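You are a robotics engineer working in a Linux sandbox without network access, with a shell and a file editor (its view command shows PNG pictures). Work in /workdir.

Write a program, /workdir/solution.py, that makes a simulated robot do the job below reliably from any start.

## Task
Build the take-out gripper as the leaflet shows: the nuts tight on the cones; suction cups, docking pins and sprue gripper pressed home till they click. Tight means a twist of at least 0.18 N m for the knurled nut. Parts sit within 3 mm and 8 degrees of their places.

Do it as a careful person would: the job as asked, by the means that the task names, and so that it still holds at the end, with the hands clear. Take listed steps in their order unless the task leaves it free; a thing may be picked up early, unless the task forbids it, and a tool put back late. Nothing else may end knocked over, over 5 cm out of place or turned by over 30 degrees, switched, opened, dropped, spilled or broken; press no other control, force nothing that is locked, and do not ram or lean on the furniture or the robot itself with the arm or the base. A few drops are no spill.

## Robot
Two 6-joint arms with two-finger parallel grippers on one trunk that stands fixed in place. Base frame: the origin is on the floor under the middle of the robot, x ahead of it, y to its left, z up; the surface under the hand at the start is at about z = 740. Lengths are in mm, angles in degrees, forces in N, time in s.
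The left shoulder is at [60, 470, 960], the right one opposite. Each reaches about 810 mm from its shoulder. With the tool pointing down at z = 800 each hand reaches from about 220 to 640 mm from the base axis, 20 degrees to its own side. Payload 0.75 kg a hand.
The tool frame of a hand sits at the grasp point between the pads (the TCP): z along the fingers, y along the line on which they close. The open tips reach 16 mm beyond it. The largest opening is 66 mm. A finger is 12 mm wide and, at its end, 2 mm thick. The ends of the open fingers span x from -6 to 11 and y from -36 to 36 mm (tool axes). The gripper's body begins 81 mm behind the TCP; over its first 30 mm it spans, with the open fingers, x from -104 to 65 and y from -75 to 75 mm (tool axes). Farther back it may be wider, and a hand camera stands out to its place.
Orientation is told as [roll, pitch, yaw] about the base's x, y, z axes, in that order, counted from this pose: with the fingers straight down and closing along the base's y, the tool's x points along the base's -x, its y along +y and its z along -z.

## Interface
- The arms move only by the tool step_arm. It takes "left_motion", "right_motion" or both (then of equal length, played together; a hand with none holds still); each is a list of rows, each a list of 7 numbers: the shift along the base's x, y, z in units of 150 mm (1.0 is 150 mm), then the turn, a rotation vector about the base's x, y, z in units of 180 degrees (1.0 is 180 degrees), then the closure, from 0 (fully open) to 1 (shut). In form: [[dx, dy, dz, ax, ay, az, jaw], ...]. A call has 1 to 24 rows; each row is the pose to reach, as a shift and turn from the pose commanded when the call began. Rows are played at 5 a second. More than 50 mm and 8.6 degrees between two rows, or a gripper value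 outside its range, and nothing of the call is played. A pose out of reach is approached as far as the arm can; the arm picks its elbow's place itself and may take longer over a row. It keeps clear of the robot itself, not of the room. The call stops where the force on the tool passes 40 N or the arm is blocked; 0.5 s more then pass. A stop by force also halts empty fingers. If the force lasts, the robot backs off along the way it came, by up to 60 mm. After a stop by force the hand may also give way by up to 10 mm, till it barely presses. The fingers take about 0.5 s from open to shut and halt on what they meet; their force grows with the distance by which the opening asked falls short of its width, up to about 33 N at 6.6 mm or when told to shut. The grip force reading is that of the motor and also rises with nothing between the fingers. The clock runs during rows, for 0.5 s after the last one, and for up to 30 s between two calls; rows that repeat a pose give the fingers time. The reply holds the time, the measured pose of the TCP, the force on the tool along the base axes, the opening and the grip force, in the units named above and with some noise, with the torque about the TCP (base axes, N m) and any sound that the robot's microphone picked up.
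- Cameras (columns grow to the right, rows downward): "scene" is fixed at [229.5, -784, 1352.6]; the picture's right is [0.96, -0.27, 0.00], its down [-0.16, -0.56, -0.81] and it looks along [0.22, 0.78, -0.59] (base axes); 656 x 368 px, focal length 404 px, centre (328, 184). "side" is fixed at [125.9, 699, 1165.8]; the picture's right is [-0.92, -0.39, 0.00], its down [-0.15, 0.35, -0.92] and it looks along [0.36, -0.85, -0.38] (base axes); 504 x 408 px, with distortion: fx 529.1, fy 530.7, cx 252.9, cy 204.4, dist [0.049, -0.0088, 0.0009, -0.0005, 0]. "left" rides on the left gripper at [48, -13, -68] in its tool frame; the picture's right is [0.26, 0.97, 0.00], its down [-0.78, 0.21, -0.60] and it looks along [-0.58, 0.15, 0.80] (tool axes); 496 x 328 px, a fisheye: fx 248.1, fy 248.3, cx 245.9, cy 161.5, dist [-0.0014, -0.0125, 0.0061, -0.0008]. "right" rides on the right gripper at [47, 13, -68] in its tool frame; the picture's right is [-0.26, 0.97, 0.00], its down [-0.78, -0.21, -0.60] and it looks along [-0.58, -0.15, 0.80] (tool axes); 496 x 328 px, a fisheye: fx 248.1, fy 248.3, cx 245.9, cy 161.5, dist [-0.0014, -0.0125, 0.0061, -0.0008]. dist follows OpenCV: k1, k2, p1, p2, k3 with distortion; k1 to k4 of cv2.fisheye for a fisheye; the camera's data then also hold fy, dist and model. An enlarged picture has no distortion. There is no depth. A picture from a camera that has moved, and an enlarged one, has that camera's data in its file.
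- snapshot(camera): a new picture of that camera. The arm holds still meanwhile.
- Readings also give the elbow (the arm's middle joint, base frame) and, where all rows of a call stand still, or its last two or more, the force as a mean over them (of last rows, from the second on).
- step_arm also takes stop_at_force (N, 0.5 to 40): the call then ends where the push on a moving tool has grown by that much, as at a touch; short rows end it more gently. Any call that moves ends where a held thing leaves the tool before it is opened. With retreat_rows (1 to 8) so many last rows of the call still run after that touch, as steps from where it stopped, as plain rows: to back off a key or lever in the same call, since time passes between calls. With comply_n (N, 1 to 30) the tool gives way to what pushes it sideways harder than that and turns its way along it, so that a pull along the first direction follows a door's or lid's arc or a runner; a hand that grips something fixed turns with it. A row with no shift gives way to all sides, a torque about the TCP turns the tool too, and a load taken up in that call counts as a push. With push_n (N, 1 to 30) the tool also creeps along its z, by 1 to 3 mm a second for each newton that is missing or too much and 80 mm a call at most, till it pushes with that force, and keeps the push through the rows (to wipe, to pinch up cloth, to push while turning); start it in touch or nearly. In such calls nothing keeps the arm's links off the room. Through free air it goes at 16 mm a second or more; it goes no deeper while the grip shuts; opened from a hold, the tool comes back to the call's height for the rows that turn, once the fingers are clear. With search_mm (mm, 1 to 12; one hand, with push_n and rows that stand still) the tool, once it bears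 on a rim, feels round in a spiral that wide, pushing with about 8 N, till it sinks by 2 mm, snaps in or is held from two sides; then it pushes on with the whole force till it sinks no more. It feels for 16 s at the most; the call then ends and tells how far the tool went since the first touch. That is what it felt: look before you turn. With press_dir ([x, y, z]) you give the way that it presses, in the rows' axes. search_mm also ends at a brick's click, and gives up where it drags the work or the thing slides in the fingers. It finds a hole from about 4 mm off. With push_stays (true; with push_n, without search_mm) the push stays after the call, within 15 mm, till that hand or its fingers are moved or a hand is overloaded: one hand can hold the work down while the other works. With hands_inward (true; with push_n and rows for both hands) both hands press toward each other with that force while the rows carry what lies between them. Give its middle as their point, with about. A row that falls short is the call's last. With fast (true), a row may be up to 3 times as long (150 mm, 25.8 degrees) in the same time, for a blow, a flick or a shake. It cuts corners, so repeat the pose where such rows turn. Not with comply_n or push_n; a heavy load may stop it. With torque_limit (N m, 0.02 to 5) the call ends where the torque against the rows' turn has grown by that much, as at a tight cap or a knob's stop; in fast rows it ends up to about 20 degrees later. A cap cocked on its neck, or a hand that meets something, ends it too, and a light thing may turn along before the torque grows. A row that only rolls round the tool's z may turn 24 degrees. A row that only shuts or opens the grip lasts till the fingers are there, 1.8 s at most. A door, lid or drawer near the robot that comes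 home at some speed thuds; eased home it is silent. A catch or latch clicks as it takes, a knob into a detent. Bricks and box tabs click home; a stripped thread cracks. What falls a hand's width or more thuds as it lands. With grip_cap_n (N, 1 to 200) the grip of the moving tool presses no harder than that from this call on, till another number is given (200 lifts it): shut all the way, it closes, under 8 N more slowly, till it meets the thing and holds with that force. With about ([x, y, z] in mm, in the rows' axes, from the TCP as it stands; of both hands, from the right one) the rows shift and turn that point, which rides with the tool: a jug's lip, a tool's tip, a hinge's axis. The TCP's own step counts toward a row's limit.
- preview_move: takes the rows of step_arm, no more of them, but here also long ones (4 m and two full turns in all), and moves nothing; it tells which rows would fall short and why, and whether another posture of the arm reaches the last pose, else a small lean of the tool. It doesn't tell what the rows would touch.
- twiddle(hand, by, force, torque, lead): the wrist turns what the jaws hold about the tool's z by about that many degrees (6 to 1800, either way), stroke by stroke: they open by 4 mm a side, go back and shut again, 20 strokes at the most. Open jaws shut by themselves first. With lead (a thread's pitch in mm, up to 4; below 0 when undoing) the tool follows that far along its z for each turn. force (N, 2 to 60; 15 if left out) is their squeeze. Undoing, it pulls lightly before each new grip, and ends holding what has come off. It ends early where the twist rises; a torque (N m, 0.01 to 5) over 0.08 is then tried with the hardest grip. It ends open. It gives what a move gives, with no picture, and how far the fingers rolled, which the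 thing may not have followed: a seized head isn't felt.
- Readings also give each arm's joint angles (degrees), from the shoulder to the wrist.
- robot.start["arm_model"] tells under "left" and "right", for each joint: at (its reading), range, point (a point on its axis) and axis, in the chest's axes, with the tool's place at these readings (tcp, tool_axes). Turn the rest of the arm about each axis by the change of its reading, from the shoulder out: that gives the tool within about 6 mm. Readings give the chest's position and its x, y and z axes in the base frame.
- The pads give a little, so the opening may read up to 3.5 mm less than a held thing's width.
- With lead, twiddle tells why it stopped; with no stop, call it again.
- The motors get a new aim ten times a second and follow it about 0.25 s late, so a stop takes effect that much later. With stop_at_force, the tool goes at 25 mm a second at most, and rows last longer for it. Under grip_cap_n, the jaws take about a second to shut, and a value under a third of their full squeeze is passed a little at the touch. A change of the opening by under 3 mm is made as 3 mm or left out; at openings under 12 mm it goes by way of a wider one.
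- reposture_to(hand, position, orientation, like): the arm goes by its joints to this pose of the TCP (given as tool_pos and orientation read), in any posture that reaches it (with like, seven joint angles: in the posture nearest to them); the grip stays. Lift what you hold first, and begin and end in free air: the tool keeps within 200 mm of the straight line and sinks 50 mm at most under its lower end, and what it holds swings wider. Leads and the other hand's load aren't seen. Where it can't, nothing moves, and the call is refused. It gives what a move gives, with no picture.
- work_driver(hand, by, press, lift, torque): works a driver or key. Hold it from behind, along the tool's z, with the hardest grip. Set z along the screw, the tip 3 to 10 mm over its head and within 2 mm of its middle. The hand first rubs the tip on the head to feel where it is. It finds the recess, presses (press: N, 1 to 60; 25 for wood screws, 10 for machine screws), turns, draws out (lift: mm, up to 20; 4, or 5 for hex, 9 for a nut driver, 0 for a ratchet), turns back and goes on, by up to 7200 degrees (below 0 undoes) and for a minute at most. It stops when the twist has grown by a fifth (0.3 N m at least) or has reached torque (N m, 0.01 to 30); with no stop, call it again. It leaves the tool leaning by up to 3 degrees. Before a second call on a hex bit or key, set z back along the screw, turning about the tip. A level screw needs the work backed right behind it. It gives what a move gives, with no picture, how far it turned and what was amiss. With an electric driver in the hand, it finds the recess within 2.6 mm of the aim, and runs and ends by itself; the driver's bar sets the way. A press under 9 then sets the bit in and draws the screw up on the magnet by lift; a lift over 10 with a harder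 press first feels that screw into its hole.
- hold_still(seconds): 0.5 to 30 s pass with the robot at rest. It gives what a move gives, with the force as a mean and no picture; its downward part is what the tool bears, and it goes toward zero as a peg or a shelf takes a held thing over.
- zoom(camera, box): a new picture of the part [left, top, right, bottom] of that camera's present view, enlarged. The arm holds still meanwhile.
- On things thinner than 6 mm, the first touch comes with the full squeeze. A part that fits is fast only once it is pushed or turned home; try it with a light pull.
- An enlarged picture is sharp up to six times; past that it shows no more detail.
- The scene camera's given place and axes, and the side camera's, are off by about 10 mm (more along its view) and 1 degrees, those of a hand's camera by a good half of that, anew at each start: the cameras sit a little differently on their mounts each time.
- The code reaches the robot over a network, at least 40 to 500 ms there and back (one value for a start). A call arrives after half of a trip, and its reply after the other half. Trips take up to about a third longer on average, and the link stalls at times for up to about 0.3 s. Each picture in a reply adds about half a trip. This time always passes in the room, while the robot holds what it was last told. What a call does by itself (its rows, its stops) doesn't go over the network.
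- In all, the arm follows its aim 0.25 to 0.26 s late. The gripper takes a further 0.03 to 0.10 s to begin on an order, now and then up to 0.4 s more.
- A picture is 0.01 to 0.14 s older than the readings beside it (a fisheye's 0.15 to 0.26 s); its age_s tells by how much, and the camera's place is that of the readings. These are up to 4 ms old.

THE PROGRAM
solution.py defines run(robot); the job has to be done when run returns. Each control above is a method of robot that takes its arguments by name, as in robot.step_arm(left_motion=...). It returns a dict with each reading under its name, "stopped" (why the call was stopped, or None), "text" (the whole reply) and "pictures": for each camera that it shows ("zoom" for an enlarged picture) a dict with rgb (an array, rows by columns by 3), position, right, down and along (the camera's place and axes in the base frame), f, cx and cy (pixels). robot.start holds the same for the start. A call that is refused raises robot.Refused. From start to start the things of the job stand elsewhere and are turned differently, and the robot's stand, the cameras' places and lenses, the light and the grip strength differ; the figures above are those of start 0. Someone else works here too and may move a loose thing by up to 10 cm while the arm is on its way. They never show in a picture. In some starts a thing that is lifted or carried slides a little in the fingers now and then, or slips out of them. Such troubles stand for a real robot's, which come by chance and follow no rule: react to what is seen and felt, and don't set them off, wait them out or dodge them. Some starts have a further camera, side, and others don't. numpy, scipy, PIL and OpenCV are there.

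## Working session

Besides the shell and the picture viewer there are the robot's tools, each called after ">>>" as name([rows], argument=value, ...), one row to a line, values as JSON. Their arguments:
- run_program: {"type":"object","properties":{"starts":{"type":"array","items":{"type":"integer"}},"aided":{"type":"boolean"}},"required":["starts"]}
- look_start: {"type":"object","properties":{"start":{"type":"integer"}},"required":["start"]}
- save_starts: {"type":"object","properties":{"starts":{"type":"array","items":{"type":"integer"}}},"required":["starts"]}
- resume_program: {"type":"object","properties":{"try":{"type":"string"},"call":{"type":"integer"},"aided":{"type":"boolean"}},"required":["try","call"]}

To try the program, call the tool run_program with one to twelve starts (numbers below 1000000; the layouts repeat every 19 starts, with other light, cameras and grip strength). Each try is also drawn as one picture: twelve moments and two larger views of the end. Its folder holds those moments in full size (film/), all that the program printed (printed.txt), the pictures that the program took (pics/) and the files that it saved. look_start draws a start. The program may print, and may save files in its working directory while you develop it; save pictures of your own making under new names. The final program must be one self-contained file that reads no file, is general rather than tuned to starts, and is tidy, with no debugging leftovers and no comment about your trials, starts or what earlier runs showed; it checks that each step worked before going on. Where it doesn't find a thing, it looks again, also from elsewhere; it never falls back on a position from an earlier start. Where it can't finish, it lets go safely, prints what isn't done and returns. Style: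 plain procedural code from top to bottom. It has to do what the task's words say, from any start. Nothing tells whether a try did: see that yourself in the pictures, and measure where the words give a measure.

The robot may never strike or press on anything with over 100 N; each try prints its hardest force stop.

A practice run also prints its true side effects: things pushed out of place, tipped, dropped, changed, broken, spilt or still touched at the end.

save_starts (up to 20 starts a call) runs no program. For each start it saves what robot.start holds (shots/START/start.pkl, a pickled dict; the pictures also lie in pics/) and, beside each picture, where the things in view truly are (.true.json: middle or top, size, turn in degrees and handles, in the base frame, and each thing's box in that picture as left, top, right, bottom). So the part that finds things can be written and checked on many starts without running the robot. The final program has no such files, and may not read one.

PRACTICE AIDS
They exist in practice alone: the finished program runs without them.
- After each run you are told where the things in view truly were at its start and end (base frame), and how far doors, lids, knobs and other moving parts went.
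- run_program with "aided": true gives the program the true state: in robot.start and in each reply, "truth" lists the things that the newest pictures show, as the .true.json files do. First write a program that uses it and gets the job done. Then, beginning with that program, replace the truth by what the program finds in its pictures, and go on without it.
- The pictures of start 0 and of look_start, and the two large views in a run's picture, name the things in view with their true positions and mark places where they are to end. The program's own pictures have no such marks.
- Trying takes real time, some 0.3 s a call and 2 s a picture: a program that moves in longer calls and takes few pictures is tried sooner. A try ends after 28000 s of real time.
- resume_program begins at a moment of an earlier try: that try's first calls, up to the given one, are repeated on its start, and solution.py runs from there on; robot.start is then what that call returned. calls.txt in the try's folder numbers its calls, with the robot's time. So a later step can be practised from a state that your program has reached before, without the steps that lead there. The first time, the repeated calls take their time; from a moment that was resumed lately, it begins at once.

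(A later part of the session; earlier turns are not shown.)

```bash
cd /workdir; cp -r src old/src_v7; cat src/b.py; cat src/c.py
```

```text
# ---------------------------------------------------------------- pictures

WIDE = (70.0, 0.0, 420.0, 250.0)

# The base plate, measured from the middle of its top face.
TABLE_Z, PLATE_Z = 740.0, 790.0
PLATE_HALF = np.array([67.5, 120.0])
STUDS = [np.array([x, y, 0.0]) for x in (42.0, -42.0) for y in (43.5, -43.5)]
STUD_HEIGHT, TIP_FOOT, TIP_RADIUS = 56.25, 42.0, 3.45
HOLES, HOLE_RADIUS = [np.array([0.0, y, 0.0]) for y in (-100.0, 0.0, 100.0)], 5.25
PLATE_SPREAD = np.array([100.0, 100.0, 2.0, rad(4)])


def picture_axes(picture):
    U, _, V = np.linalg.svd(np.column_stack([picture["right"], picture["down"], picture["along"]]))
    return U @ V


def ramp(x, low, high):
    return np.clip((x - low) / (high - low), 0, 1).astype(np.float32)


def table_colour(rgb):
    x = rgb[::4, ::4].reshape(-1, 3) + 1.0
    u, v = np.log(x[:, 0] / x[:, 1]), np.log(x[:, 1] / x[:, 2])
    brown = (u > 0.12) & (u < 0.55) & (v > 0.12) & (v < 0.55) & (x[:, 0] > 50)
    return np.median(x[brown], 0) if brown.sum() > 150 else np.array([160.0, 120.0, 88.0])


def make_view(hand, picture):
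    """A picture with its camera's pose and, for each material, how much every pixel looks like it."""
    arm = W.arm[hand]
    R = picture_axes(picture) @ arm.mount_R.T
    q = inverse(hand, picture["position"] - R @ arm.mount_p, R)
    rgb = picture["rgb"].astype(np.float32)
    table = table_colour(rgb)
    soft = cv2.GaussianBlur(rgb, (0, 0), 0.8) + 6
    u = np.log(soft[..., 0] / soft[..., 1]) - np.log(table[0] / table[1])
    v = np.log(soft[..., 1] / soft[..., 2]) - np.log(table[1] / table[2])
    light = soft.mean(2) / table.mean()
    looks = {"plate": ramp(u + v, 0, -0.55) * ramp(light, 0.35, 0.75) * ramp(u + v, -1.15, -0.9),
             "gold": ramp(v, -0.15, 0.45) * ramp(u, 0.35, 0.15) * ramp(u, -0.4, -0.25),
             "white": ramp(u + v, -0.05, -0.4) * ramp(light, 0.4, 0.75) * ramp(u + v, -1.0, -0.75),
             "red": ramp(u, 0.1, 0.6) * ramp(v, 0.35, 0.15),
             "blue": ramp(u, -0.3, -0.75) * ramp(v, -0.35, -0.6),
             "green": ramp(u, -0.3, -0.75) * ramp(v, -0.25, -0.05),
             "table": ramp(np.hypot(u, v), 0.3, 0.18),
             "any": np.full(u.shape, 0.6, np.float32)}
    black = (light < 0.45) & (np.abs(u + 0.22) < 0.25) & (np.abs(v + 0.25) < 0.25)
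    fingers = cv2.morphologyEx(black.astype(np.uint8), cv2.MORPH_OPEN, np.ones((13, 13)))
    p, R = true_camera(hand, q)
    return SimpleNamespace(hand=hand, q=q, p=p, R=R, f=picture["f"], rgb=rgb, looks=looks, light=light, hidden=None,
                           centre=np.array([picture["cx"], picture["cy"]]) - 0.5, picture=picture,
                           free=cv2.dilate(fingers, np.ones((7, 7))) == 0)


def look(hand):
    return make_view(hand, call("zoom", camera=hand, box=list(WIDE))["pictures"]["zoom"])


def project(view, X):
    d = (X - view.p) @ view.R
    return d[..., :2] / np.maximum(d[..., 2:], 1.0) * view.f + view.centre, d[..., 2]


def in_picture(view, uv, depth, border=3):
    height, width = view.light.shape
    return (depth > 20) & (uv > border).all(-1) & (uv < [width - 1 - border, height - 1 - border]).all(-1)


def sample(image, uv):
    uv = uv.astype(np.float32)
    return cv2.remap(image, uv[..., 0], uv[..., 1], cv2.INTER_LINEAR, borderMode=cv2.BORDER_REPLICATE)


def step_down(F):
    return (F[:, 2:-14] + F[:, 4:-12] + F[:, 6:-10] - F[:, 10:-6] - F[:, 12:-4] - F[:, 14:-2]) / 3


def find_edges(view, uv, normal, material, reach, fringe):
    """How far along its normal the edge of the material lies from each point, and how clear it is.

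    A shiny part mirrors its surroundings in a fringe of so many pixels; there any sharp edge counts.
    """
    t = np.arange(-reach - 4 - fringe, reach + 4.01, 0.5)
    points = uv[:, None] + normal[:, None] * t[None, :, None]
    F = np.zeros(points.shape[:2], np.float32)
    for name in set(material):
        F[material == name] = sample(view.looks[name], points[material == name])
    drop, t = step_down(F), t[8:-8]
    if fringe:
        colour = np.log(sample(view.rgb, points) + 12)
        sharp = np.linalg.norm(colour[:, 5:-11] + colour[:, 7:-9] - colour[:, 9:-7] - colour[:, 11:-5], axis=2)
        behind = np.max([np.roll(F, k, 1) for k in range(2 * fringe + 1)], 0)[:, 6:-10]
        drop = 0.4 * np.maximum(drop, 0) + 0.6 * np.tanh(sharp / 0.5) * behind * (1 - 0.6 * F[:, 14:-2])
        drop, t = drop[:, 2 * fringe:], t[2 * fringe:]
    best = np.argmax(drop * (1 - 0.4 * (t / reach) ** 2), 1)
    near = np.arange(-3, 3.01, 0.5)
    C = sample(view.rgb, uv[:, None] + normal[:, None] * (t[best][:, None] + near)[..., None])
    contrast = unit(C[:, :3].mean(1) - C[:, -3:].mean(1))
    weight = np.maximum(-np.einsum("ntc,nc->nt", np.diff(C, axis=1), contrast), 0) ** 2 + 1e-6
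    return t[best] + (weight * (near[1:] - 0.25)).sum(1) / weight.sum(1), drop[np.arange(len(uv)), best]


def measure_edges(view, X, tangent, outward, material, reach, fringe=0):
    """Compare the edges of a model with the picture; the Jacobian is that of a shift of each point."""
    uv, depth = project(view, X)
    seen = in_picture(view, uv, depth)
    seen[seen] = view.free[uv[seen, 1].astype(int), uv[seen, 0].astype(int)]
    if seen.sum() < 8:
        return None
    X, uv, depth = X[seen], uv[seen], depth[seen]
    normal = unit(project(view, X + 0.1 * tangent[seen])[0] - uv)[:, ::-1] * [1, -1]
    normal *= np.sign(((project(view, X + 0.1 * outward[seen])[0] - uv) * normal).sum(1))[:, None]
    offset, strength = find_edges(view, uv, normal, material[seen], reach, fringe)
    J = np.column_stack([normal, -((uv - view.centre) * normal).sum(1) / view.f]) * (view.f / depth)[:, None]
    return SimpleNamespace(X=X, uv=uv, offset=offset, strength=strength, J=J @ view.R.T)


def robust_step(edges, J, reach, prior, so_far):
    """One step of a fit to edges, of which some may be false."""
    step, spread = np.zeros(J.shape[1]), max(0.6, reach / 4)
    for k in range(8):
        miss = (edges.offset - J @ step) / (spread * (3 if k < 2 else 1))
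        weight = ramp(edges.strength, 0.08, 0.28) / (1 + miss ** 2) ** 2 / spread ** 2
        edges.information = J.T @ (J * weight[:, None])
        step = np.linalg.solve(edges.information + prior, J.T @ (weight * edges.offset) - prior @ so_far)
    edges.good = (np.abs(edges.offset - J @ step) < 1.2) & (edges.strength > 0.15)
    return step


def circle(centre, radius, n, R=np.eye(3)):
    a = np.arange(n) * 2 * np.pi / n
    outward = np.outer(np.cos(a), R[:, 0]) + np.outer(np.sin(a), R[:, 1])
    return centre + radius * outward, np.cross(R[:, 2], outward), outward


def frustum_outline(eye, foot, R, z0, r0, z1, r1, n=24):
    """Points, tangents and outward directions along the outline of a frustum."""
    axis, slope, pieces = R[:, 2], (r0 - r1) / (z1 - z0), []
    for z, r, sign in ((z0, r0, -1), (z1, r1, 1)):
        X, tangent, outward = circle(foot + z * axis, r, n, R)
        face_seen = (eye - X) @ axis * sign > 0
        rim = face_seen != (((eye - X) * (outward + slope * axis)).sum(1) > 0)
        pieces.append((X[rim], tangent[rim], np.where(face_seen[rim, None], outward[rim], sign * axis)))
    e = (eye - foot - z0 * axis) @ R
    cosine = (r0 - slope * e[2]) / max(np.hypot(e[0], e[1]), 1e-6)
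    if abs(cosine) < 0.97:
        m = max(1, int((z1 - z0) / 1.5))
        for sign in (1, -1):
            a = np.arctan2(e[1], e[0]) + sign * np.arccos(cosine)
            outward = R @ [np.cos(a), np.sin(a), 0]
            low, high = foot + z0 * axis + r0 * outward, foot + z1 * axis + r1 * outward
            pieces.append((low + np.outer((np.arange(m) + 0.5) / m, high - low),
                           np.tile(unit(high - low), (m, 1)), np.tile(outward, (m, 1))))
    return [np.vstack(x) for x in zip(*pieces)]


# ---------------------------------------------------------------- the plate, and the arms' errors

def on_plate(point):
    return W.plate[:3] + about_z(W.plate[3]) @ point


def plate_edges(eye):
    """The plate's rim, its holes and the brass tips of its studs."""
    R, pieces = about_z(W.plate[3]), []
    corners = [on_plate(np.r_[PLATE_HALF * s, 0]) for s in ((1, 1), (-1, 1), (-1, -1), (1, -1))]
    for a, b in zip(corners, corners[1:] + corners[:1]):
        m, along = int(norm(b - a) / 4), unit(b - a)
        pieces.append((a + np.outer((np.arange(m) + 0.5) / m, b - a), np.tile(along, (m, 1)),
                       np.tile(np.cross(along, UP), (m, 1)), ["plate"] * m))
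    for hole in HOLES:
        X, tangent, outward = circle(on_plate(hole), HOLE_RADIUS, 16)
        pieces.append((X, tangent, -outward, ["plate"] * 16))
    for stud in STUDS:
        foot, top = on_plate(stud), STUD_HEIGHT - 2
        X, tangent, outward = frustum_outline(eye, foot, R, TIP_FOOT + 1, TIP_RADIUS, top, TIP_RADIUS)
        keep = np.abs(tangent[:, 2]) > 0.5
        pieces.append((X[keep], tangent[keep], outward[keep], ["gold"] * keep.sum()))
        X, tangent, outward = frustum_outline(eye, foot, R, top, TIP_RADIUS, STUD_HEIGHT, TIP_RADIUS - 1.2, 16)
        keep = ((eye - X) * (X - foot))[:, :2].sum(1) < 0
        pieces.append((X[keep], tangent[keep], outward[keep], ["gold"] * keep.sum()))
    return [np.concatenate(x) for x in zip(*pieces)]


def fit_camera(view, reaches, shift, swing):
    """The view with its camera moved so that the plate falls on its picture."""
    fitted, x = SimpleNamespace(**vars(view)), np.zeros(6)
    prior = np.diag([shift ** -2] * 3 + [swing ** -2] * 3)
    for reach in reaches:
        edges = measure_edges(fitted, *plate_edges(fitted.p), reach)
        if edges is None:
            return None
        x += robust_step(edges, -np.column_stack([edges.J, np.cross(edges.X - fitted.p, edges.J)]), reach, prior, x)
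        fitted.p, fitted.R = view.p + x[:3], turn(x[3:]) @ view.R
    fitted.edges = edges
    return fitted


def search_plate(view, span):
    """Look for the plate's shape in a top view of the picture, then fit the camera to it."""
    def grid(half_x, half_y):
        return np.meshgrid(np.arange(-half_x, half_x + 1, 2.5), np.arange(-half_y, half_y + 1, 2.5), indexing="ij")

    gx, gy = grid(100 + span, 150 + span)
    uv, depth = project(view, W.plate[:3] + np.stack([gx, gy, 0 * gx], -1))
    top = sample((view.looks["plate"] * 2 - 1) * view.free, uv) * in_picture(view, uv, depth)
    tx, ty = grid(100, 150)
    guesses = []
    for yaw in rad([-8, -4, 0, 4, 8]):
        for scale in (0.9, 1.0, 1.1):
            local = np.stack([tx, ty, 0 * tx], -1) @ about_z(yaw + W.plate[3]) / scale
            outside = (np.abs(local[..., :2]) - PLATE_HALF).max(-1)
            shape = np.select([outside < -18, outside < 0, outside < 18], [0.3, 1.0, -1.0]) / scale ** 2
            score = cv2.matchTemplate(top.astype(np.float32), shape.astype(np.float32), cv2.TM_CCORR)
            i, j = np.unravel_index(score.argmax(), score.shape)
            guesses.append((score[i, j], i * 2.5 - span, j * 2.5 - span, yaw, scale))
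    fits = []
    for _, dx, dy, yaw, scale in sorted(guesses, reverse=True)[:4]:
        moved = SimpleNamespace(**vars(view))
        moved.p = W.plate[:3] + about_z(-yaw) @ (view.p - W.plate[:3] - [dx, dy, 0]) / scale
        moved.R = about_z(-yaw) @ view.R
        fits.append(fit_camera(moved, (20, 14, 9, 6, 4, 3, 2), 30.0, rad(6)))
    return max(filter(None, fits), key=lambda fit: fit.edges.good.sum(), default=None)


def fit_models():
    """Fit both arms' error models and the plate's place to all sightings of the plate."""
    n = len(ARM_SPREAD)
    spread = np.r_[ARM_SPREAD, ARM_SPREAD, PLATE_SPREAD]
    for sweep in range(4):
        x = np.r_[W.arm["left"].model, W.arm["right"].model, W.plate]
        H = np.diag(spread ** -2)
        g = H @ (np.r_[np.zeros(2 * n), W.plate[:2], PLATE_Z, 0] - x)
        for seen in W.sightings:
            p, R = true_camera(seen.hand, seen.q)
            _, tool, axes, points = chain(seen.hand, seen.q + joint_errors(seen.hand, seen.q))
            joints = np.vstack([np.cross(axes, p - points).T, axes.T])
            zero, first = np.zeros((3, 3)), HANDS.index(seen.hand) * n
            J = np.zeros((6, 2 * n + 4))
            J[:, first:first + n] = np.hstack([joints, joints[:, 1:3] * weight_torques(seen.q),
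                                               np.block([[tool, zero, np.eye(3)], [zero, tool, zero]])])
            J[:3, -4:-1] = -np.eye(3)
            J[:, -1] = -np.r_[np.cross(UP, p - W.plate[:3]), UP]
            seen.miss = np.r_[on_plate(seen.p) - p, turn_vector(about_z(W.plate[3]) @ seen.R @ R.T)]
            weight = seen.weight / (1 + seen.miss @ seen.weight @ seen.miss / 25) ** (0.5 if sweep else 0)
            H, g = H + J.T @ weight @ J, g + J.T @ weight @ seen.miss
        x += np.linalg.solve(H, g)
        W.arm["left"].model, W.arm["right"].model, W.plate = x[:n], x[n:2 * n], x[2 * n:]
    W.covariance = np.linalg.inv(H)


def sight_plate(view, span=0):
    """Use the plate in a picture to improve the error model; gives the camera as fitted, or None."""
    clear = without(view, parts_off_their_feet(view))
    fitted = search_plate(clear, span) if span else fit_camera(clear, (7, 5, 3, 2), 4.0, rad(1.5))
    if fitted is None or fitted.edges.good.sum() < np.interp(len(fitted.edges.good), (50, 75, 150, 500), (42, 60, 60, 200)):
        log('   no plate', fitted and (fitted.edges.good.sum(), len(fitted.edges.good)))  #D
        return None
    own = np.linalg.inv(fitted.edges.information + 1e-6 * np.eye(6)) * 4
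    back = about_z(-W.plate[3])
    seen = SimpleNamespace(hand=view.hand, q=view.q, p=back @ (fitted.p - W.plate[:3]), R=back @ fitted.R,
                           weight=np.linalg.inv(own + np.diag([0.3 ** 2] * 3 + [rad(0.08) ** 2] * 3)))
    W.sightings.append(seen)
    fit_models()
    view.p, view.R = true_camera(view.hand, view.q)
    log('   plate', fitted.edges.good.sum(), len(fitted.edges.good), seen.miss[:3], np.degrees(seen.miss[3:]))  #D
    return seen

# ---------------------------------------------------------------- room for the hand

# Radius and height of the cylinder that encloses each kind of part.
BULK = {"cone": (17.9, 22.0), "nut": (13.3, 14.0), "cup": (14.3, 26.0), "sprue": (11.0, 81.0), "pin": (8.0, 83.0)}
RACK_OFFSET, RACK_HALF = np.array([-135.0, -155.0, -41.0]), np.array([21.0, 101.0, 9.0])
LEAFLET_HALF_WIDTH, LEAFLET_DEPTH, LEAFLET_HEIGHT, LEAFLET_LEAN, LEAFLET_LIP = 210.0, 193.0, 265.0, rad(27), 7.0
DECK_CENTRE, DECK_HALF = np.array([-30.0, 0.0, 670.0]), np.array([212.0, 620.0, 205.0])
PARKING = {"left": np.array([300.0, 500.0, 960.0]), "right": np.array([300.0, -500.0, 960.0])}
FINGERTIP = np.array([2.6, 0.0, 16.0])


def box_points(low, high, pitch):
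    axes = [np.linspace(a, b, int((b - a) / pitch) + 2) for a, b in zip(low, high)]
    points = np.stack(np.meshgrid(*axes), -1).reshape(-1, 3)
    return points[((points == low) | (points == high)).any(1)]


def finger_points():
    """Points on one finger, with y counted outward from its pad."""
    points = []
    for s in (0, 3, 7, 12, 17, 23, 30, 37, 45, 53, 61, 69, 78, 88):
        half = 5.5 + 0.326 * min(s, 69)
        for y in (0.08 * s, min(2 + 0.44 * s, 27)):
            points += [FINGERTIP + (x, y, -s) for x in np.linspace(-half, half, int(half / 4.5) + 2)]
    return np.array(points)


FINGER = finger_points()
FINGER_ENDS = 2 * int((FINGER[:, 2] > FINGERTIP[2] - 20).sum())
HAND_BODY = np.vstack([box_points((-20, -77, -112), (20, 77, -81), 16),
                       box_points((-40, -35, -200), (40, 35, -112), 25),
                       [(x, y, z) for y in (-22, -11, 0, 11, 22) for x, z in
                        ((61, -71), (71, -81), (49, -78), (35, -83), (65, -110), (-102, -94), (-83, -104),
                         (-64, -112), (-111, -117), (-45, -112), (-100, -140))]])


def hand_points(opening):
    """Points on the hand, those on the ends of the fingers first."""
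    finger = FINGER + [0, opening / 2, 0]
    return np.vstack([np.stack([finger, finger * [1, -1, 1]], 1).reshape(-1, 3), HAND_BODY])


def part_points(kind, foot, R):
    radius, height = BULK[kind]
    return np.vstack([circle(foot + z * R[:, 2], radius, 10, R)[0] for z in (0, height / 2, height)])


def top_of(part):
    return part_points(part.kind, part.foot, part.R)[:, 2].max()


def box_distance(points, centre, R, half):
    local = np.tensordot(R.T, points - centre, (1, -1))
    d = [np.abs(x) - size for x, size in zip(local, half)]
    return np.sqrt(sum(np.maximum(x, 0) ** 2 for x in d)) + np.minimum(np.max(d, 0), 0)


def plate_distance(points):
    return box_distance(points, on_plate(np.array([0, 0, -25.0])), about_z(W.plate[3]), np.r_[PLATE_HALF, 25.0])


def leaflet_distance(points):
    x, y, z = np.moveaxis((points - [*W.leaflet[:2], TABLE_Z]) @ about_z(W.leaflet[2]), -1, 0)
    in_front = z * np.sin(LEAFLET_LEAN) - x * np.cos(LEAFLET_LEAN)
    return np.max([in_front, np.abs(y) - LEAFLET_HALF_WIDTH, x - LEAFLET_DEPTH, z - LEAFLET_HEIGHT], 0) - 3


def posts(skip=()):
    """Upright cylinders on the table and the plate: x, y, radius, top."""
    found = [(*on_plate(stud)[:2], 5.0, W.plate[2] + STUD_HEIGHT) for stud in STUDS]
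    found += [(*shoulder[:2], 95.0, 1020.0) for shoulder in SHOULDER.values()]
    for part in W.parts:
        if not any(part is other for other in skip):
            radius, height = BULK[part.kind]
            if has_fallen(part):
                found += [(x, y, radius, z + radius) for x, y, z in part.foot + np.linspace(0, height, 7)[:, None] * part.R[:, 2]]
            else:
                found.append((*part.foot[:2], radius, part.foot[2] + height))
    return np.array(found)


def clearance(points, skip=(), ends=0):
    """The least distance from each set of points to anything; the first few may come close to what is below."""
    table = points[..., 2] - TABLE_Z
    plate = plate_distance(points)
    table[..., :ends] += 30
    plate[..., :ends] += 30 * (points[..., :ends, 2].min(-1, keepdims=True, initial=1e4) > W.plate[2] - 4)
    d = np.min([table, plate, box_distance(points, on_plate(RACK_OFFSET), about_z(W.plate[3]), RACK_HALF),
                box_distance(points, DECK_CENTRE, LEVEL, DECK_HALF), leaflet_distance(points)], 0).min(-1)
    low, high = points.reshape(-1, 3).min(0), points.reshape(-1, 3).max(0)
    for x, y, radius, top in posts(skip):
        if low[2] - 30 < top and (np.abs((low + high)[:2] / 2 - (x, y)) < (high - low)[:2] / 2 + radius + 30).all():
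            side, above = np.hypot(points[..., 0] - x, points[..., 1] - y) - radius, points[..., 2] - top
            gap = np.hypot(np.maximum(side, 0), np.maximum(above, 0)) + np.minimum(np.maximum(side, above), 0)
            d = np.minimum(d, gap.min(-1))
    return d


def placed(points, p, R):
    """Points of the tool in the base frame, for a pose or a stack of poses."""
    return p[..., None, :] + points @ np.swapaxes(R, -1, -2)


def moving_points(hand):
    """The hand as it is now, with what it holds."""
    arm = W.arm[hand]
    points = hand_points(arm.gap)
    if arm.held:
        points = np.vstack([points, part_points(arm.held.kind, arm.grip.foot, arm.grip.R)])
    return points


def within_reach(hand, p, R, margin=2.0):
    """The position drawn toward the shoulder as far as the arm needs."""
    w = p - HAND_LENGTH * R[:, 2] - SHOULDER[hand] - W.arm[hand].model[14:17]
    room = np.sqrt(max((REACH - margin) ** 2 - w[2] ** 2, 1.0))
    return p - np.r_[unit(w[:2]), 0] * max(0.0, np.hypot(w[0], w[1]) - room)


def travel(hand, p, R, rest=1):
    """Go from one free pose to another, over whatever stands between, and slowly where there is little room."""
    arm = W.arm[hand]
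    points, (p0, R0), best = moving_points(hand), true_pose(hand), None
    for height in (0, 860, 900, 940, 990, 1050):
        stops = [joints_for(hand, within_reach(hand, np.r_[a[:2], height], axes), axes)
                 for a, axes in ((p0, R0), (p, R)) if a[2] < height - 5]
        stops = [arm.q] + [np.clip(q, JOINT_LOW, JOINT_HIGH) for q in stops] + [joints_for(hand, p, R)]
        path = np.vstack([arm.q] + [np.linspace(a, b, int(np.abs(b - a).max() / rad(2.5)) + 2)[1:]
                                    for a, b in zip(stops, stops[1:])])
        shapes = placed(points, *map(np.array, zip(*(true_pose(hand, q) for q in path))))
        gone = np.r_[0, np.cumsum(np.linalg.norm(np.diff(shapes[:, ::7], axis=0), axis=2).max(1))]
        room, from_ends = clearance(shapes, [arm.held]), np.array([gone, gone[-1] - gone])
        spare = (room - np.minimum((room[[0, -1], None] - 2 + 0.15 * from_ends).min(0), 25.0)).min()
        if best is None or spare > best[0]:
            best = spare, path, gone, np.minimum(room - 3, 10 + 0.4 * from_ends.min(0))
        if spare >= 0:
            break
    spare, path, gone, pace = best
    if spare < -1: log('   TRAVEL spare', spare, room[[0, -1]])  #D
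    pace = np.clip(pace, 7, 22 if arm.held else 44)
    rows = np.r_[0, np.cumsum(np.diff(gone) / np.minimum(pace[1:], pace[:-1]))]
    times = np.linspace(0, rows[-1], int(rows[-1]) + 2)[1:]
    drive(hand, np.column_stack([np.interp(times, rows, joint) for joint in path.T]), rest=rest)


def lifted(hand, p, R, height):
    return within_reach(hand, p + height * UP, R), R


def rise(hand, height):
    p, R = true_pose(hand)
    glide(hand, *lifted(hand, p, R, height), step=10, rest=2)


def change_opening(hand, opening):
    """Open or shut the empty fingers, higher up if they would meet something."""
    arm = W.arm[hand]
    if abs(arm.gap - opening) < 2:
        return order_opening(hand, opening)
    fingers = np.array([hand_points(gap)[:2 * len(FINGER)] for gap in np.linspace(arm.gap, opening, 5)])
    for _ in range(3):
        room = clearance(placed(fingers, *true_pose(hand)))
        if room.min() < min(room[0], 10) - 1:
            rise(hand, 25)
    set_opening(hand, opening)


def parked(hand):
    return norm(true_pose(hand)[0] - PARKING[hand]) < 40


def park(hand):
    if not parked(hand):
        travel(hand, PARKING[hand], attitude(bearing(hand, PARKING[hand]), rad(10)), rest=0)


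def use(hand):
    """Get the other arm out of the way."""
    park(HANDS[1 - HANDS.index(hand)])
```

```bash
cd /workdir; cat src/b2.py
```

```text
# ---------------------------------------------------------------- the parts in pictures

# Outlines as (height, radius) from the foot up.
SHAPES = {"cone": [(0, 17.95), (12, 17.95), (22, 13.05)],
          "nut": [(0, 13), (14, 13)],
          "cup": [(0, 8.9), (13, 8.9), (13.01, 12.9), (17.5, 7.4), (26, 14.2)],
          "sprue": [(12, 10.92), (58, 10.92)],
          "pin": [(13, 7.96), (73, 7.96), (83, 3.96)]}
MATERIAL = {"cone": "white", "nut": "red", "cup": "blue", "sprue": "green", "pin": "gold"}
MARK_HEIGHT = {"cup": 18.7, "sprue": 75.0}
INNER_RIMS = {"cone": (5.45, 13.0)}
TABLE_AROUND = {"cone": 0.7, "nut": 0.7, "cup": 0.55, "sprue": 0.5, "pin": 0.0}
JAW_CENTRES, JAW_HALF = np.array([[0, 5.5, 69.0], [0, -5.5, 69.0]]), np.array([3.8, 2.2, 11.0])
REST_TILTS = {"cone": (90, 116, 180), "nut": (90,), "cup": (73, 84, 180), "sprue": (90,), "pin": (90,)}
RODS = ("sprue", "pin")
LEVEL = np.eye(3)
FIXED = 1e-4
RACK_FLOOR = 745.0
TABLE_FRONT = 205.0       # from the middle of the plate to the table's edge


def middle_of(kind):
    return np.array([0, 0, (SHAPES[kind][0][0] + SHAPES[kind][-1][0]) / 2])


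def middle_point(part):
    return part.foot + part.R @ middle_of(part.kind)


def has_fallen(part):
    return part.R[2, 2] < 0.9


def foot_over_floor(kind, R):
    """How high the foot of a part with these axes is over its lowest point."""
    return max(0.0, *(radius * np.hypot(R[0, 2], R[1, 2]) - z * R[2, 2] for z, radius in SHAPES[kind]))


def floor_of(part):
    return part.foot[2] - foot_over_floor(part.kind, part.R)


def rest_axes(tilts):
    return [about_z(heading) @ about_y(rad(tilt)) for tilt in tilts for heading in rad(range(0, 360, 30 if tilt % 180 else 360))]


def part_outline(kind, eye, foot, R):
    shape = SHAPES[kind]
    pieces = [frustum_outline(eye, foot, R, *a, *b, 48) for a, b in zip(shape, shape[1:]) if b[0] - a[0] > 0.1]
    X, tangent, outward = [np.vstack(x) for x in zip(*pieces)]
    beside = (X + 0.4 * outward - foot) @ R
    ray = beside[:, None] + unit((X - eye) @ R)[:, None] * np.arange(-40, 40.1, 0.7)[None, :, None]
    radius = np.interp(ray[..., 2], *zip(*shape), left=0, right=0)
    clear = (np.hypot(ray[..., 0], ray[..., 1]) >= radius).all(1)
    pieces = [(X[clear], tangent[clear], outward[clear], [MATERIAL[kind]] * clear.sum())]
    top = foot + shape[-1][0] * R[:, 2]
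    if norm(eye - top) < 130 and unit(eye - top) @ R[:, 2] > 0.3:
        pieces += [(*circle(top, radius, 24, R), ["any"] * 24) for radius in INNER_RIMS.get(kind, ())]
    return [np.concatenate(x) for x in zip(*pieces)]


def fit_part(view, kind, foot, R, frame, spread, reach, pinch=1.0, mark=None):
    """Fit a part's pose to its outline; spread tells how far it may shift and turn along the frame's axes.

    A soft part is squeezed along the frame's y to the share of its width that pinch gives.
    A mark is the pixel at which a point of the part's axis was found.
    """
    squeeze = frame @ np.diag([1.0, pinch, 1.0]) @ frame.T
    x, middle = np.zeros(6), middle_of(kind)
    fit = SimpleNamespace(kind=kind, foot=foot, R=R)
    scale = view.f / norm(foot + R @ middle - view.p)

    def by_pose(X, J):
        return np.hstack([J @ frame, np.cross(X - fit.foot - fit.R @ middle, J) @ frame])

    for reach in np.geomspace(max(reach * scale, 4), 2.5, 6):
        X, tangent, outward, material = part_outline(kind, np.linalg.solve(squeeze, view.p - fit.foot), 0 * UP, fit.R)
        edges = measure_edges(view, fit.foot + X @ squeeze, tangent @ squeeze, outward, material, reach, int(3 * scale) + 1)
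        if edges is None:
            return None
        prior = np.diag(np.asarray(spread, float) ** -2)
        pull = prior @ x
        if mark is not None:
            point = fit.foot + MARK_HEIGHT[kind] * fit.R[:, 2]
            uv = project(view, point)[0]
            J = by_pose(point, (project(view, point + 0.1 * LEVEL)[0] - uv).T / 0.1)
            prior, pull = prior + 4 * J.T @ J, pull - 4 * J.T @ (mark - uv)
        x += robust_step(edges, by_pose(edges.X, edges.J), reach, prior, np.linalg.solve(prior, pull))
        fit.R = turn(frame @ x[3:]) @ R
        fit.foot = foot + R @ middle + frame @ x[:3] - fit.R @ middle
    fit.edges, fit.share, fit.scale = edges, edges.good.sum() / len(X), scale
    return fit


def find_dot(view, near):
    """The pixel of the dark dot in the bowl of a cup that is near a point, or None."""
    scale = view.f / norm(near - view.p)
    light = cv2.GaussianBlur(np.log(view.light), (0, 0), 0.5 * scale)
    blue = cv2.morphologyEx((view.looks["blue"] > 0.4).astype(np.uint8), cv2.MORPH_CLOSE, np.ones((int(4 * scale),) * 2))
    pixels = np.stack(np.indices(light.shape)[::-1], -1)
    possible = np.linalg.norm(pixels - project(view, near)[0], axis=-1) < 12 * scale
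    possible &= cv2.distanceTransform(blue, cv2.DIST_L2, 3) > 3.5 * scale
    ring = np.min([np.roll(light, np.round(shift[:2]).astype(int), (0, 1)) for shift in circle(0 * UP, 2.4 * scale, 10)[0]], 0)
    darker = (ring - light) * possible
    if darker.max() < 0.2:
        return None
    core = (darker > darker.max() / 2) & (np.linalg.norm(pixels - pixels.reshape(-1, 2)[darker.argmax()], axis=-1) < 2 * scale)
    return np.average(pixels[core], 0, darker[core])


def paint_hull(view, mask, points):
    uv, depth = project(view, points)
    if depth.min() > 5:
        cv2.fillConvexPoly(mask, cv2.convexHull((uv * 8).round().clip(-1e5, 1e5).astype(np.int32)), 1, shift=3)


def silhouette(view, kind, foot, R):
    mask = np.zeros(view.light.shape, np.uint8)
    rings = [circle(foot + z * R[:, 2], r, 16, R)[0] for z, r in SHAPES[kind]]
    for a, b in zip(rings, rings[1:]):
        paint_hull(view, mask, np.vstack([a, b]))
    return mask


def without(view, mask):
    return SimpleNamespace(**dict(vars(view), free=view.free & ~mask))


def parts_off_their_feet(view, but=None):
    """The pixels of all parts except those that stand on the table or in the rack."""
    mask = np.zeros(view.light.shape, np.uint8)
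    for part in W.parts:
        if part is not but and (not is_loose(part) or has_fallen(part) or part.foot[2] > RACK_FLOOR + 5):
            mask |= silhouette(view, part.kind, part.foot, part.R)
    return cv2.dilate(mask, np.ones((7, 7))) > 0


def behind_plate(view):
    """The pixels in which the plate hides the table."""
    if view.hidden is None:
        mask = np.zeros(view.light.shape, np.uint8)
        for x in np.linspace(-1, 1, 5)[:-1]:
            for y in np.linspace(-1, 1, 7)[:-1]:
                paint_hull(view, mask, np.array([on_plate(np.r_[(PLATE_HALF + 1.5) * (x + dx, y + dy), z])
                                                 for dx in (0, 1 / 2) for dy in (0, 1 / 3) for z in (0, -13)]))
        for stud in STUDS:
            paint_hull(view, mask, np.vstack([circle(on_plate(stud + z * UP), 6.5, 8)[0] for z in (0, STUD_HEIGHT)]))
        view.hidden = mask > 0
    return view.hidden


def likeness(view, kind, foot, R):
    """The share of a part that could be seen, how much of that has its colour, and the same for a rim round it."""
    mask = silhouette(view, kind, foot, R)
    width = 2 * int(2.5 * view.f / norm(foot - view.p)) + 5
    rim = (cv2.dilate(mask, np.ones((width, width))) > cv2.dilate(mask, np.ones((3, 3)))) & view.free
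    inside = (mask > 0) & view.free
    uv, depth = project(view, part_points(kind, foot, R))
    if inside.sum() < 15 or rim.sum() < 15:
        return SimpleNamespace(seen=0.0, inside=0.0, rim=0.0, table=0.0, bare=0.0)
    colour, table = view.looks[MATERIAL[kind]], view.looks["table"]
    return SimpleNamespace(seen=inside.sum() / mask.sum() * in_picture(view, uv, depth).mean(),
                           inside=colour[inside].mean(), rim=colour[rim].mean(),
                           table=table[rim].mean(), bare=table[inside].mean())


def open_view(view, kind, floor, but=None):
    """The view without the pixels in which a loose part of this kind can't be made out on this floor."""
    mask = parts_off_their_feet(view, but)
    return without(view, mask if kind == "sprue" or floor > RACK_FLOOR + 5 else mask | behind_plate(view))


def on_ray(view, ray, height):
    return view.p + ray * (height - view.p[2]) / ray[2]


def blobs(view, kind, floor):
    """The lines of sight to the patches of a kind's colour that are of a fitting size for a part on this floor."""
    mask = ((view.looks[MATERIAL[kind]] > 0.5) & view.free).astype(np.uint8)
    count, _, stats, centres = cv2.connectedComponentsWithStats(cv2.morphologyEx(mask, cv2.MORPH_OPEN, np.ones((3, 3))))
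    for area, centre in zip(stats[1:, cv2.CC_STAT_AREA], centres[1:]):
        ray = view.R @ np.r_[(centre - view.centre) / view.f, 1.0]
        if ray[2] < -0.4 * norm(ray):
            point = on_ray(view, ray, floor + middle_of(kind)[2])
            size = area * ((point - view.p) @ view.R[:, 2] / view.f) ** 2 / norm(ray)
            if 100 < size < 2600 and 180 < point[0] < 800 and abs(point[1]) < 620:
                yield ray


def fit_resting(view, kind, foot, R, reach):
    """The fit of a part that rests near this pose, if there is one."""
    best, start, spin = None, foot + R @ middle_of(kind), rad(12) if abs(R[2, 2]) < 0.9 else FIXED
    for _ in range(3):
        fit = fit_part(view, kind, foot, R, LEVEL, [reach, reach, 0.3, FIXED, FIXED, spin], reach)
        if fit is None or norm(middle_point(fit) - start) > 12 + 2 * reach:
            break
        fit.foot[2] = foot[2]
        fit.like = likeness(view, kind, fit.foot, fit.R)
        fit.quality = fit.share * fit.like.inside * min(fit.scale, 2.0)
        best = fit if best is None or fit.quality > best.quality else best
        if norm(fit.foot - foot) < reach / 3:
            break
        foot, R = fit.foot, fit.R
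    if best and best.share > 0.3 and best.like.seen > 0.45 and best.like.inside > 0.5 and best.like.rim < 0.3:
        return right_way_round(view, best) if kind in RODS and has_fallen(best) else best
    return None


def right_way_round(view, fit):
    """The body of a lying rod looks alike both ways; its ends are told apart by how far they stick out."""
    colour, length = np.log(view.rgb + 15), BULK[fit.kind][1]
    heights = (np.array([-9, 2, length - 8, length + 2])[:, None] + np.arange(7)).reshape(-1, 1, 1)

    def rate(pose):
        foot, axis = pose[0], pose[1][:, 2]
        across = np.arange(-11, 12)[:, None] * unit(np.cross(axis, foot - view.p))
        uv, depth = project(view, foot + heights * axis + across)
        sharp = np.linalg.norm(np.diff(sample(colour, uv), axis=1), axis=2).max(1)
        seen = (in_picture(view, uv, depth) & (sample(view.free.astype(np.float32), uv) > 0.9)).all(1)
        return (np.tanh(sharp / 0.3) - 0.55) * seen @ np.repeat([-1, 1, 1, -1], 7)

    turned = fit.foot + 2 * fit.R @ middle_of(fit.kind), about_z(np.pi) @ fit.R
    W.dbg = rate((fit.foot, fit.R)), rate(turned)  #D
    fit.foot, fit.R = max((fit.foot, fit.R), turned, key=rate)
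    return fit


def part_on_ray(view, kind, ray, floor, may_have_fallen):
    """The fit of a part that is seen along a line of sight, if there is one."""
    def foot_for(R, floor):
        middle = R @ middle_of(kind)
        return on_ray(view, ray, floor + foot_over_floor(kind, R) + middle[2]) - middle

    def promise(R):
        like = likeness(view, kind, foot_for(R, floor), R)
        return like.inside - like.rim

    in_rack = kind == "pin" and floor == TABLE_Z
    best = fit_resting(view, kind, foot_for(LEVEL, RACK_FLOOR if in_rack else floor), LEVEL, 12)
    if may_have_fallen and (best is None or best.share < 0.75):
        bar = max(best.share + 0.1 if best else 0, 0.5)
        for R in sorted(rest_axes(REST_TILTS[kind]), key=promise)[-7:]:
            fit = fit_resting(view, kind, foot_for(R, floor), R, 6)
            if fit and fit.share > bar:
                best, bar = fit, fit.share
    return best


def is_loose(part):
    return part.place is None and not any(W.arm[hand].held is part for hand in HANDS)


def loose_parts(kind):
    return [part for part in W.parts if part.kind == kind and is_loose(part)]


def forget(part):
    W.parts[:] = [other for other in W.parts if other is not part]
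    W.last_seen[part.kind] = np.r_[part.foot[:2], TABLE_Z]


def missing(kind):
    """How many parts of a kind are not accounted for."""
    return sum(place.kind == kind for place in W.places) - sum(part.kind == kind for part in W.parts)


def notice(view):
    """Bring the list of loose parts up to date with a picture."""
    for kind in SHAPES:
        for part in loose_parts(kind):
            like = likeness(open_view(view, kind, floor_of(part), part), kind, part.foot, part.R)
            if like.seen > 0.7 and like.inside < 0.1 and like.bare > 0.75:
                forget(part)
        astray = kind in W.last_seen and missing(kind) > 0
        for floor in [TABLE_Z] * bool(loose_parts(kind) or missing(kind) > 0) + [W.plate[2]] * astray:
            clear = open_view(view, kind, floor)
            for fit in filter(None, (part_on_ray(clear, kind, ray, floor, astray) for ray in blobs(clear, kind, floor))):
                middle = middle_point(fit)
                if floor == TABLE_Z:
                    believable = fit.like.table >= TABLE_AROUND[kind] and leaflet_distance(fit.foot) >= 5
                    believable &= middle[0] > W.plate[0] - TABLE_FRONT
                else:
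                    believable = plate_distance(np.r_[middle[:2], floor]) < 1 and missing(kind) > 0 and fit.share > 0.5
                if believable:
                    enter_part(fit)


def enter_part(fit):
    near = 35 if fit.kind in RODS else 25
    known = [part for part in loose_parts(fit.kind) if norm((middle_point(part) - middle_point(fit))[:2]) < near]
    if not known and (missing(fit.kind) > 0 or fit.share > 0.55):
        log('   new', fit.kind, middle_point(fit), fit.R[:, 2], round(fit.share, 2), truth(fit))  #D
        W.parts.append(SimpleNamespace(kind=fit.kind, foot=fit.foot, R=fit.R, place=None, quality=fit.quality,
                                       setbacks=0, tight=False))
    elif known and fit.quality > min(known[0].quality, 0.7) and not has_fallen(fit) and abs(known[0].foot[2] - fit.foot[2]) < 1:
        known[0].foot, known[0].quality = fit.foot, fit.quality


def jaw_edges(eye):
    """Points on those edges of the sprue gripper's jaws that can be seen from a point, and their directions."""
    points, tangents = [], []
    for centre in JAW_CENTRES:
        for axis, count in enumerate((6, 4, 10)):
            for signs in ((1, 1), (1, -1), (-1, 1), (-1, -1)):
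                corner = np.insert(signs, axis, 0)
                if corner[2] >= 0 and ((eye - centre) * corner > JAW_HALF * np.abs(corner)).any():
                    points.append(centre + JAW_HALF * (corner + np.outer(np.linspace(-0.8, 0.8, count), LEVEL[axis])))
                    tangents += [LEVEL[axis]] * count
    points = np.vstack(points)
    rays = points[:, None] + unit(eye - points)[:, None] * np.arange(1, 30, 1.5)[:, None]
    seen = np.min([box_distance(rays, centre, LEVEL, JAW_HALF).min(1) for centre in JAW_CENTRES], 0) > -0.2
    return points[seen], np.array(tangents)[seen]


def jaw_turn(view, foot, R, slack=2.5):
    """By how much the sprue gripper is turned from these axes, and the pixel between its jaws if they are plain to see."""
    colour = cv2.GaussianBlur(np.log(view.rgb + 15), (0, 0), 0.8)
    scale = view.f / norm(foot + BULK["sprue"][1] * R[:, 2] - view.p)

    def rate(angle, middle, half, pitch):
        line, axes = np.arange(-half, half + pitch / 2, pitch), R @ about_z(angle)
        shifts = middle + np.stack(np.meshgrid(line, line), -1).reshape(-1, 2)
        points, tangents = jaw_edges((view.p - foot) @ axes)
        uv, depth = project(view, foot + points @ axes.T)
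        along = project(view, foot + (points + tangents) @ axes.T)[0] - uv
        length = np.linalg.norm(along, axis=1) * np.where(tangents[:, 2], 2.0, 1.2) * in_picture(view, uv, depth)
        normal, uv = unit(along)[:, ::-1] * [1, -1], uv + shifts[:, None]
        step = np.linalg.norm(sample(colour, uv + normal) - sample(colour, uv - normal), axis=-1)
        scores = np.tanh(step / 0.6) @ length / np.sqrt(150 * scale * length.sum() + 1)
        return scores.max(), angle, tuple(shifts[scores.argmax()])

    coarse = sorted((rate(angle, 0, round(slack * scale), 1.0) for angle in rad(np.arange(-90, 90, 4))), reverse=True)
    score, angle, shift = max(rate(angle + more, shift, 1.5, 0.5)
                              for _, angle, shift in coarse[:3] for more in rad(np.arange(-3, 3.1, 0.5)))
    plain = score > max(entry[0] for entry in coarse if abs(wrap(entry[1] - angle, np.pi)) > rad(14)) + 0.055
    return angle, project(view, foot + MARK_HEIGHT["sprue"] * R[:, 2])[0] + shift if plain else None


def find_leaflet(views):
    """Place the leaflet's front edge on the border of the bare table behind the plate."""
    def ground(xs, ys):
        gx, gy = np.meshgrid(np.arange(*xs, 3.0), np.arange(*ys, 3.0), indexing="ij")
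        return np.stack([gx, gy, 0 * gx], -1)

    area = ground((40, 380), (-420, 420)) + [*W.plate[:2], TABLE_Z]
    bare = np.full(area.shape[:2], -2.0, np.float32)
    for view in views:
        uv, depth = project(view, area)
        seen = in_picture(view, uv, depth) & (sample((view.free & ~behind_plate(view)).astype(np.float32), uv) > 0.9)
        bare[seen] = np.maximum(bare, 2 * sample(cv2.blur(view.looks["table"], (5, 5)), uv) - 1)[seen]
    bare[bare < -1] = 0
    patch, guesses = ground((-75, 120), (-270, 270)), []
    for yaw in rad(np.arange(-14, 14.1, 1)):
        x, y, _ = np.moveaxis(patch @ about_z(yaw), -1, 0)
        outside = np.maximum(-x, np.abs(y) - LEAFLET_HALF_WIDTH)
        shape = np.sign(outside) * (np.abs(outside) < 24) * (x < 70)
        score = cv2.matchTemplate(bare, shape.astype(np.float32), cv2.TM_CCORR)
        i, j = np.unravel_index(score.argmax(), score.shape)
        guesses.append((score[i, j], *(area[i, j] - patch[0, 0])[:2], yaw))
    W.leaflet = np.array(max(guesses)[1:]) - [LEAFLET_LIP, 0, 0]
```

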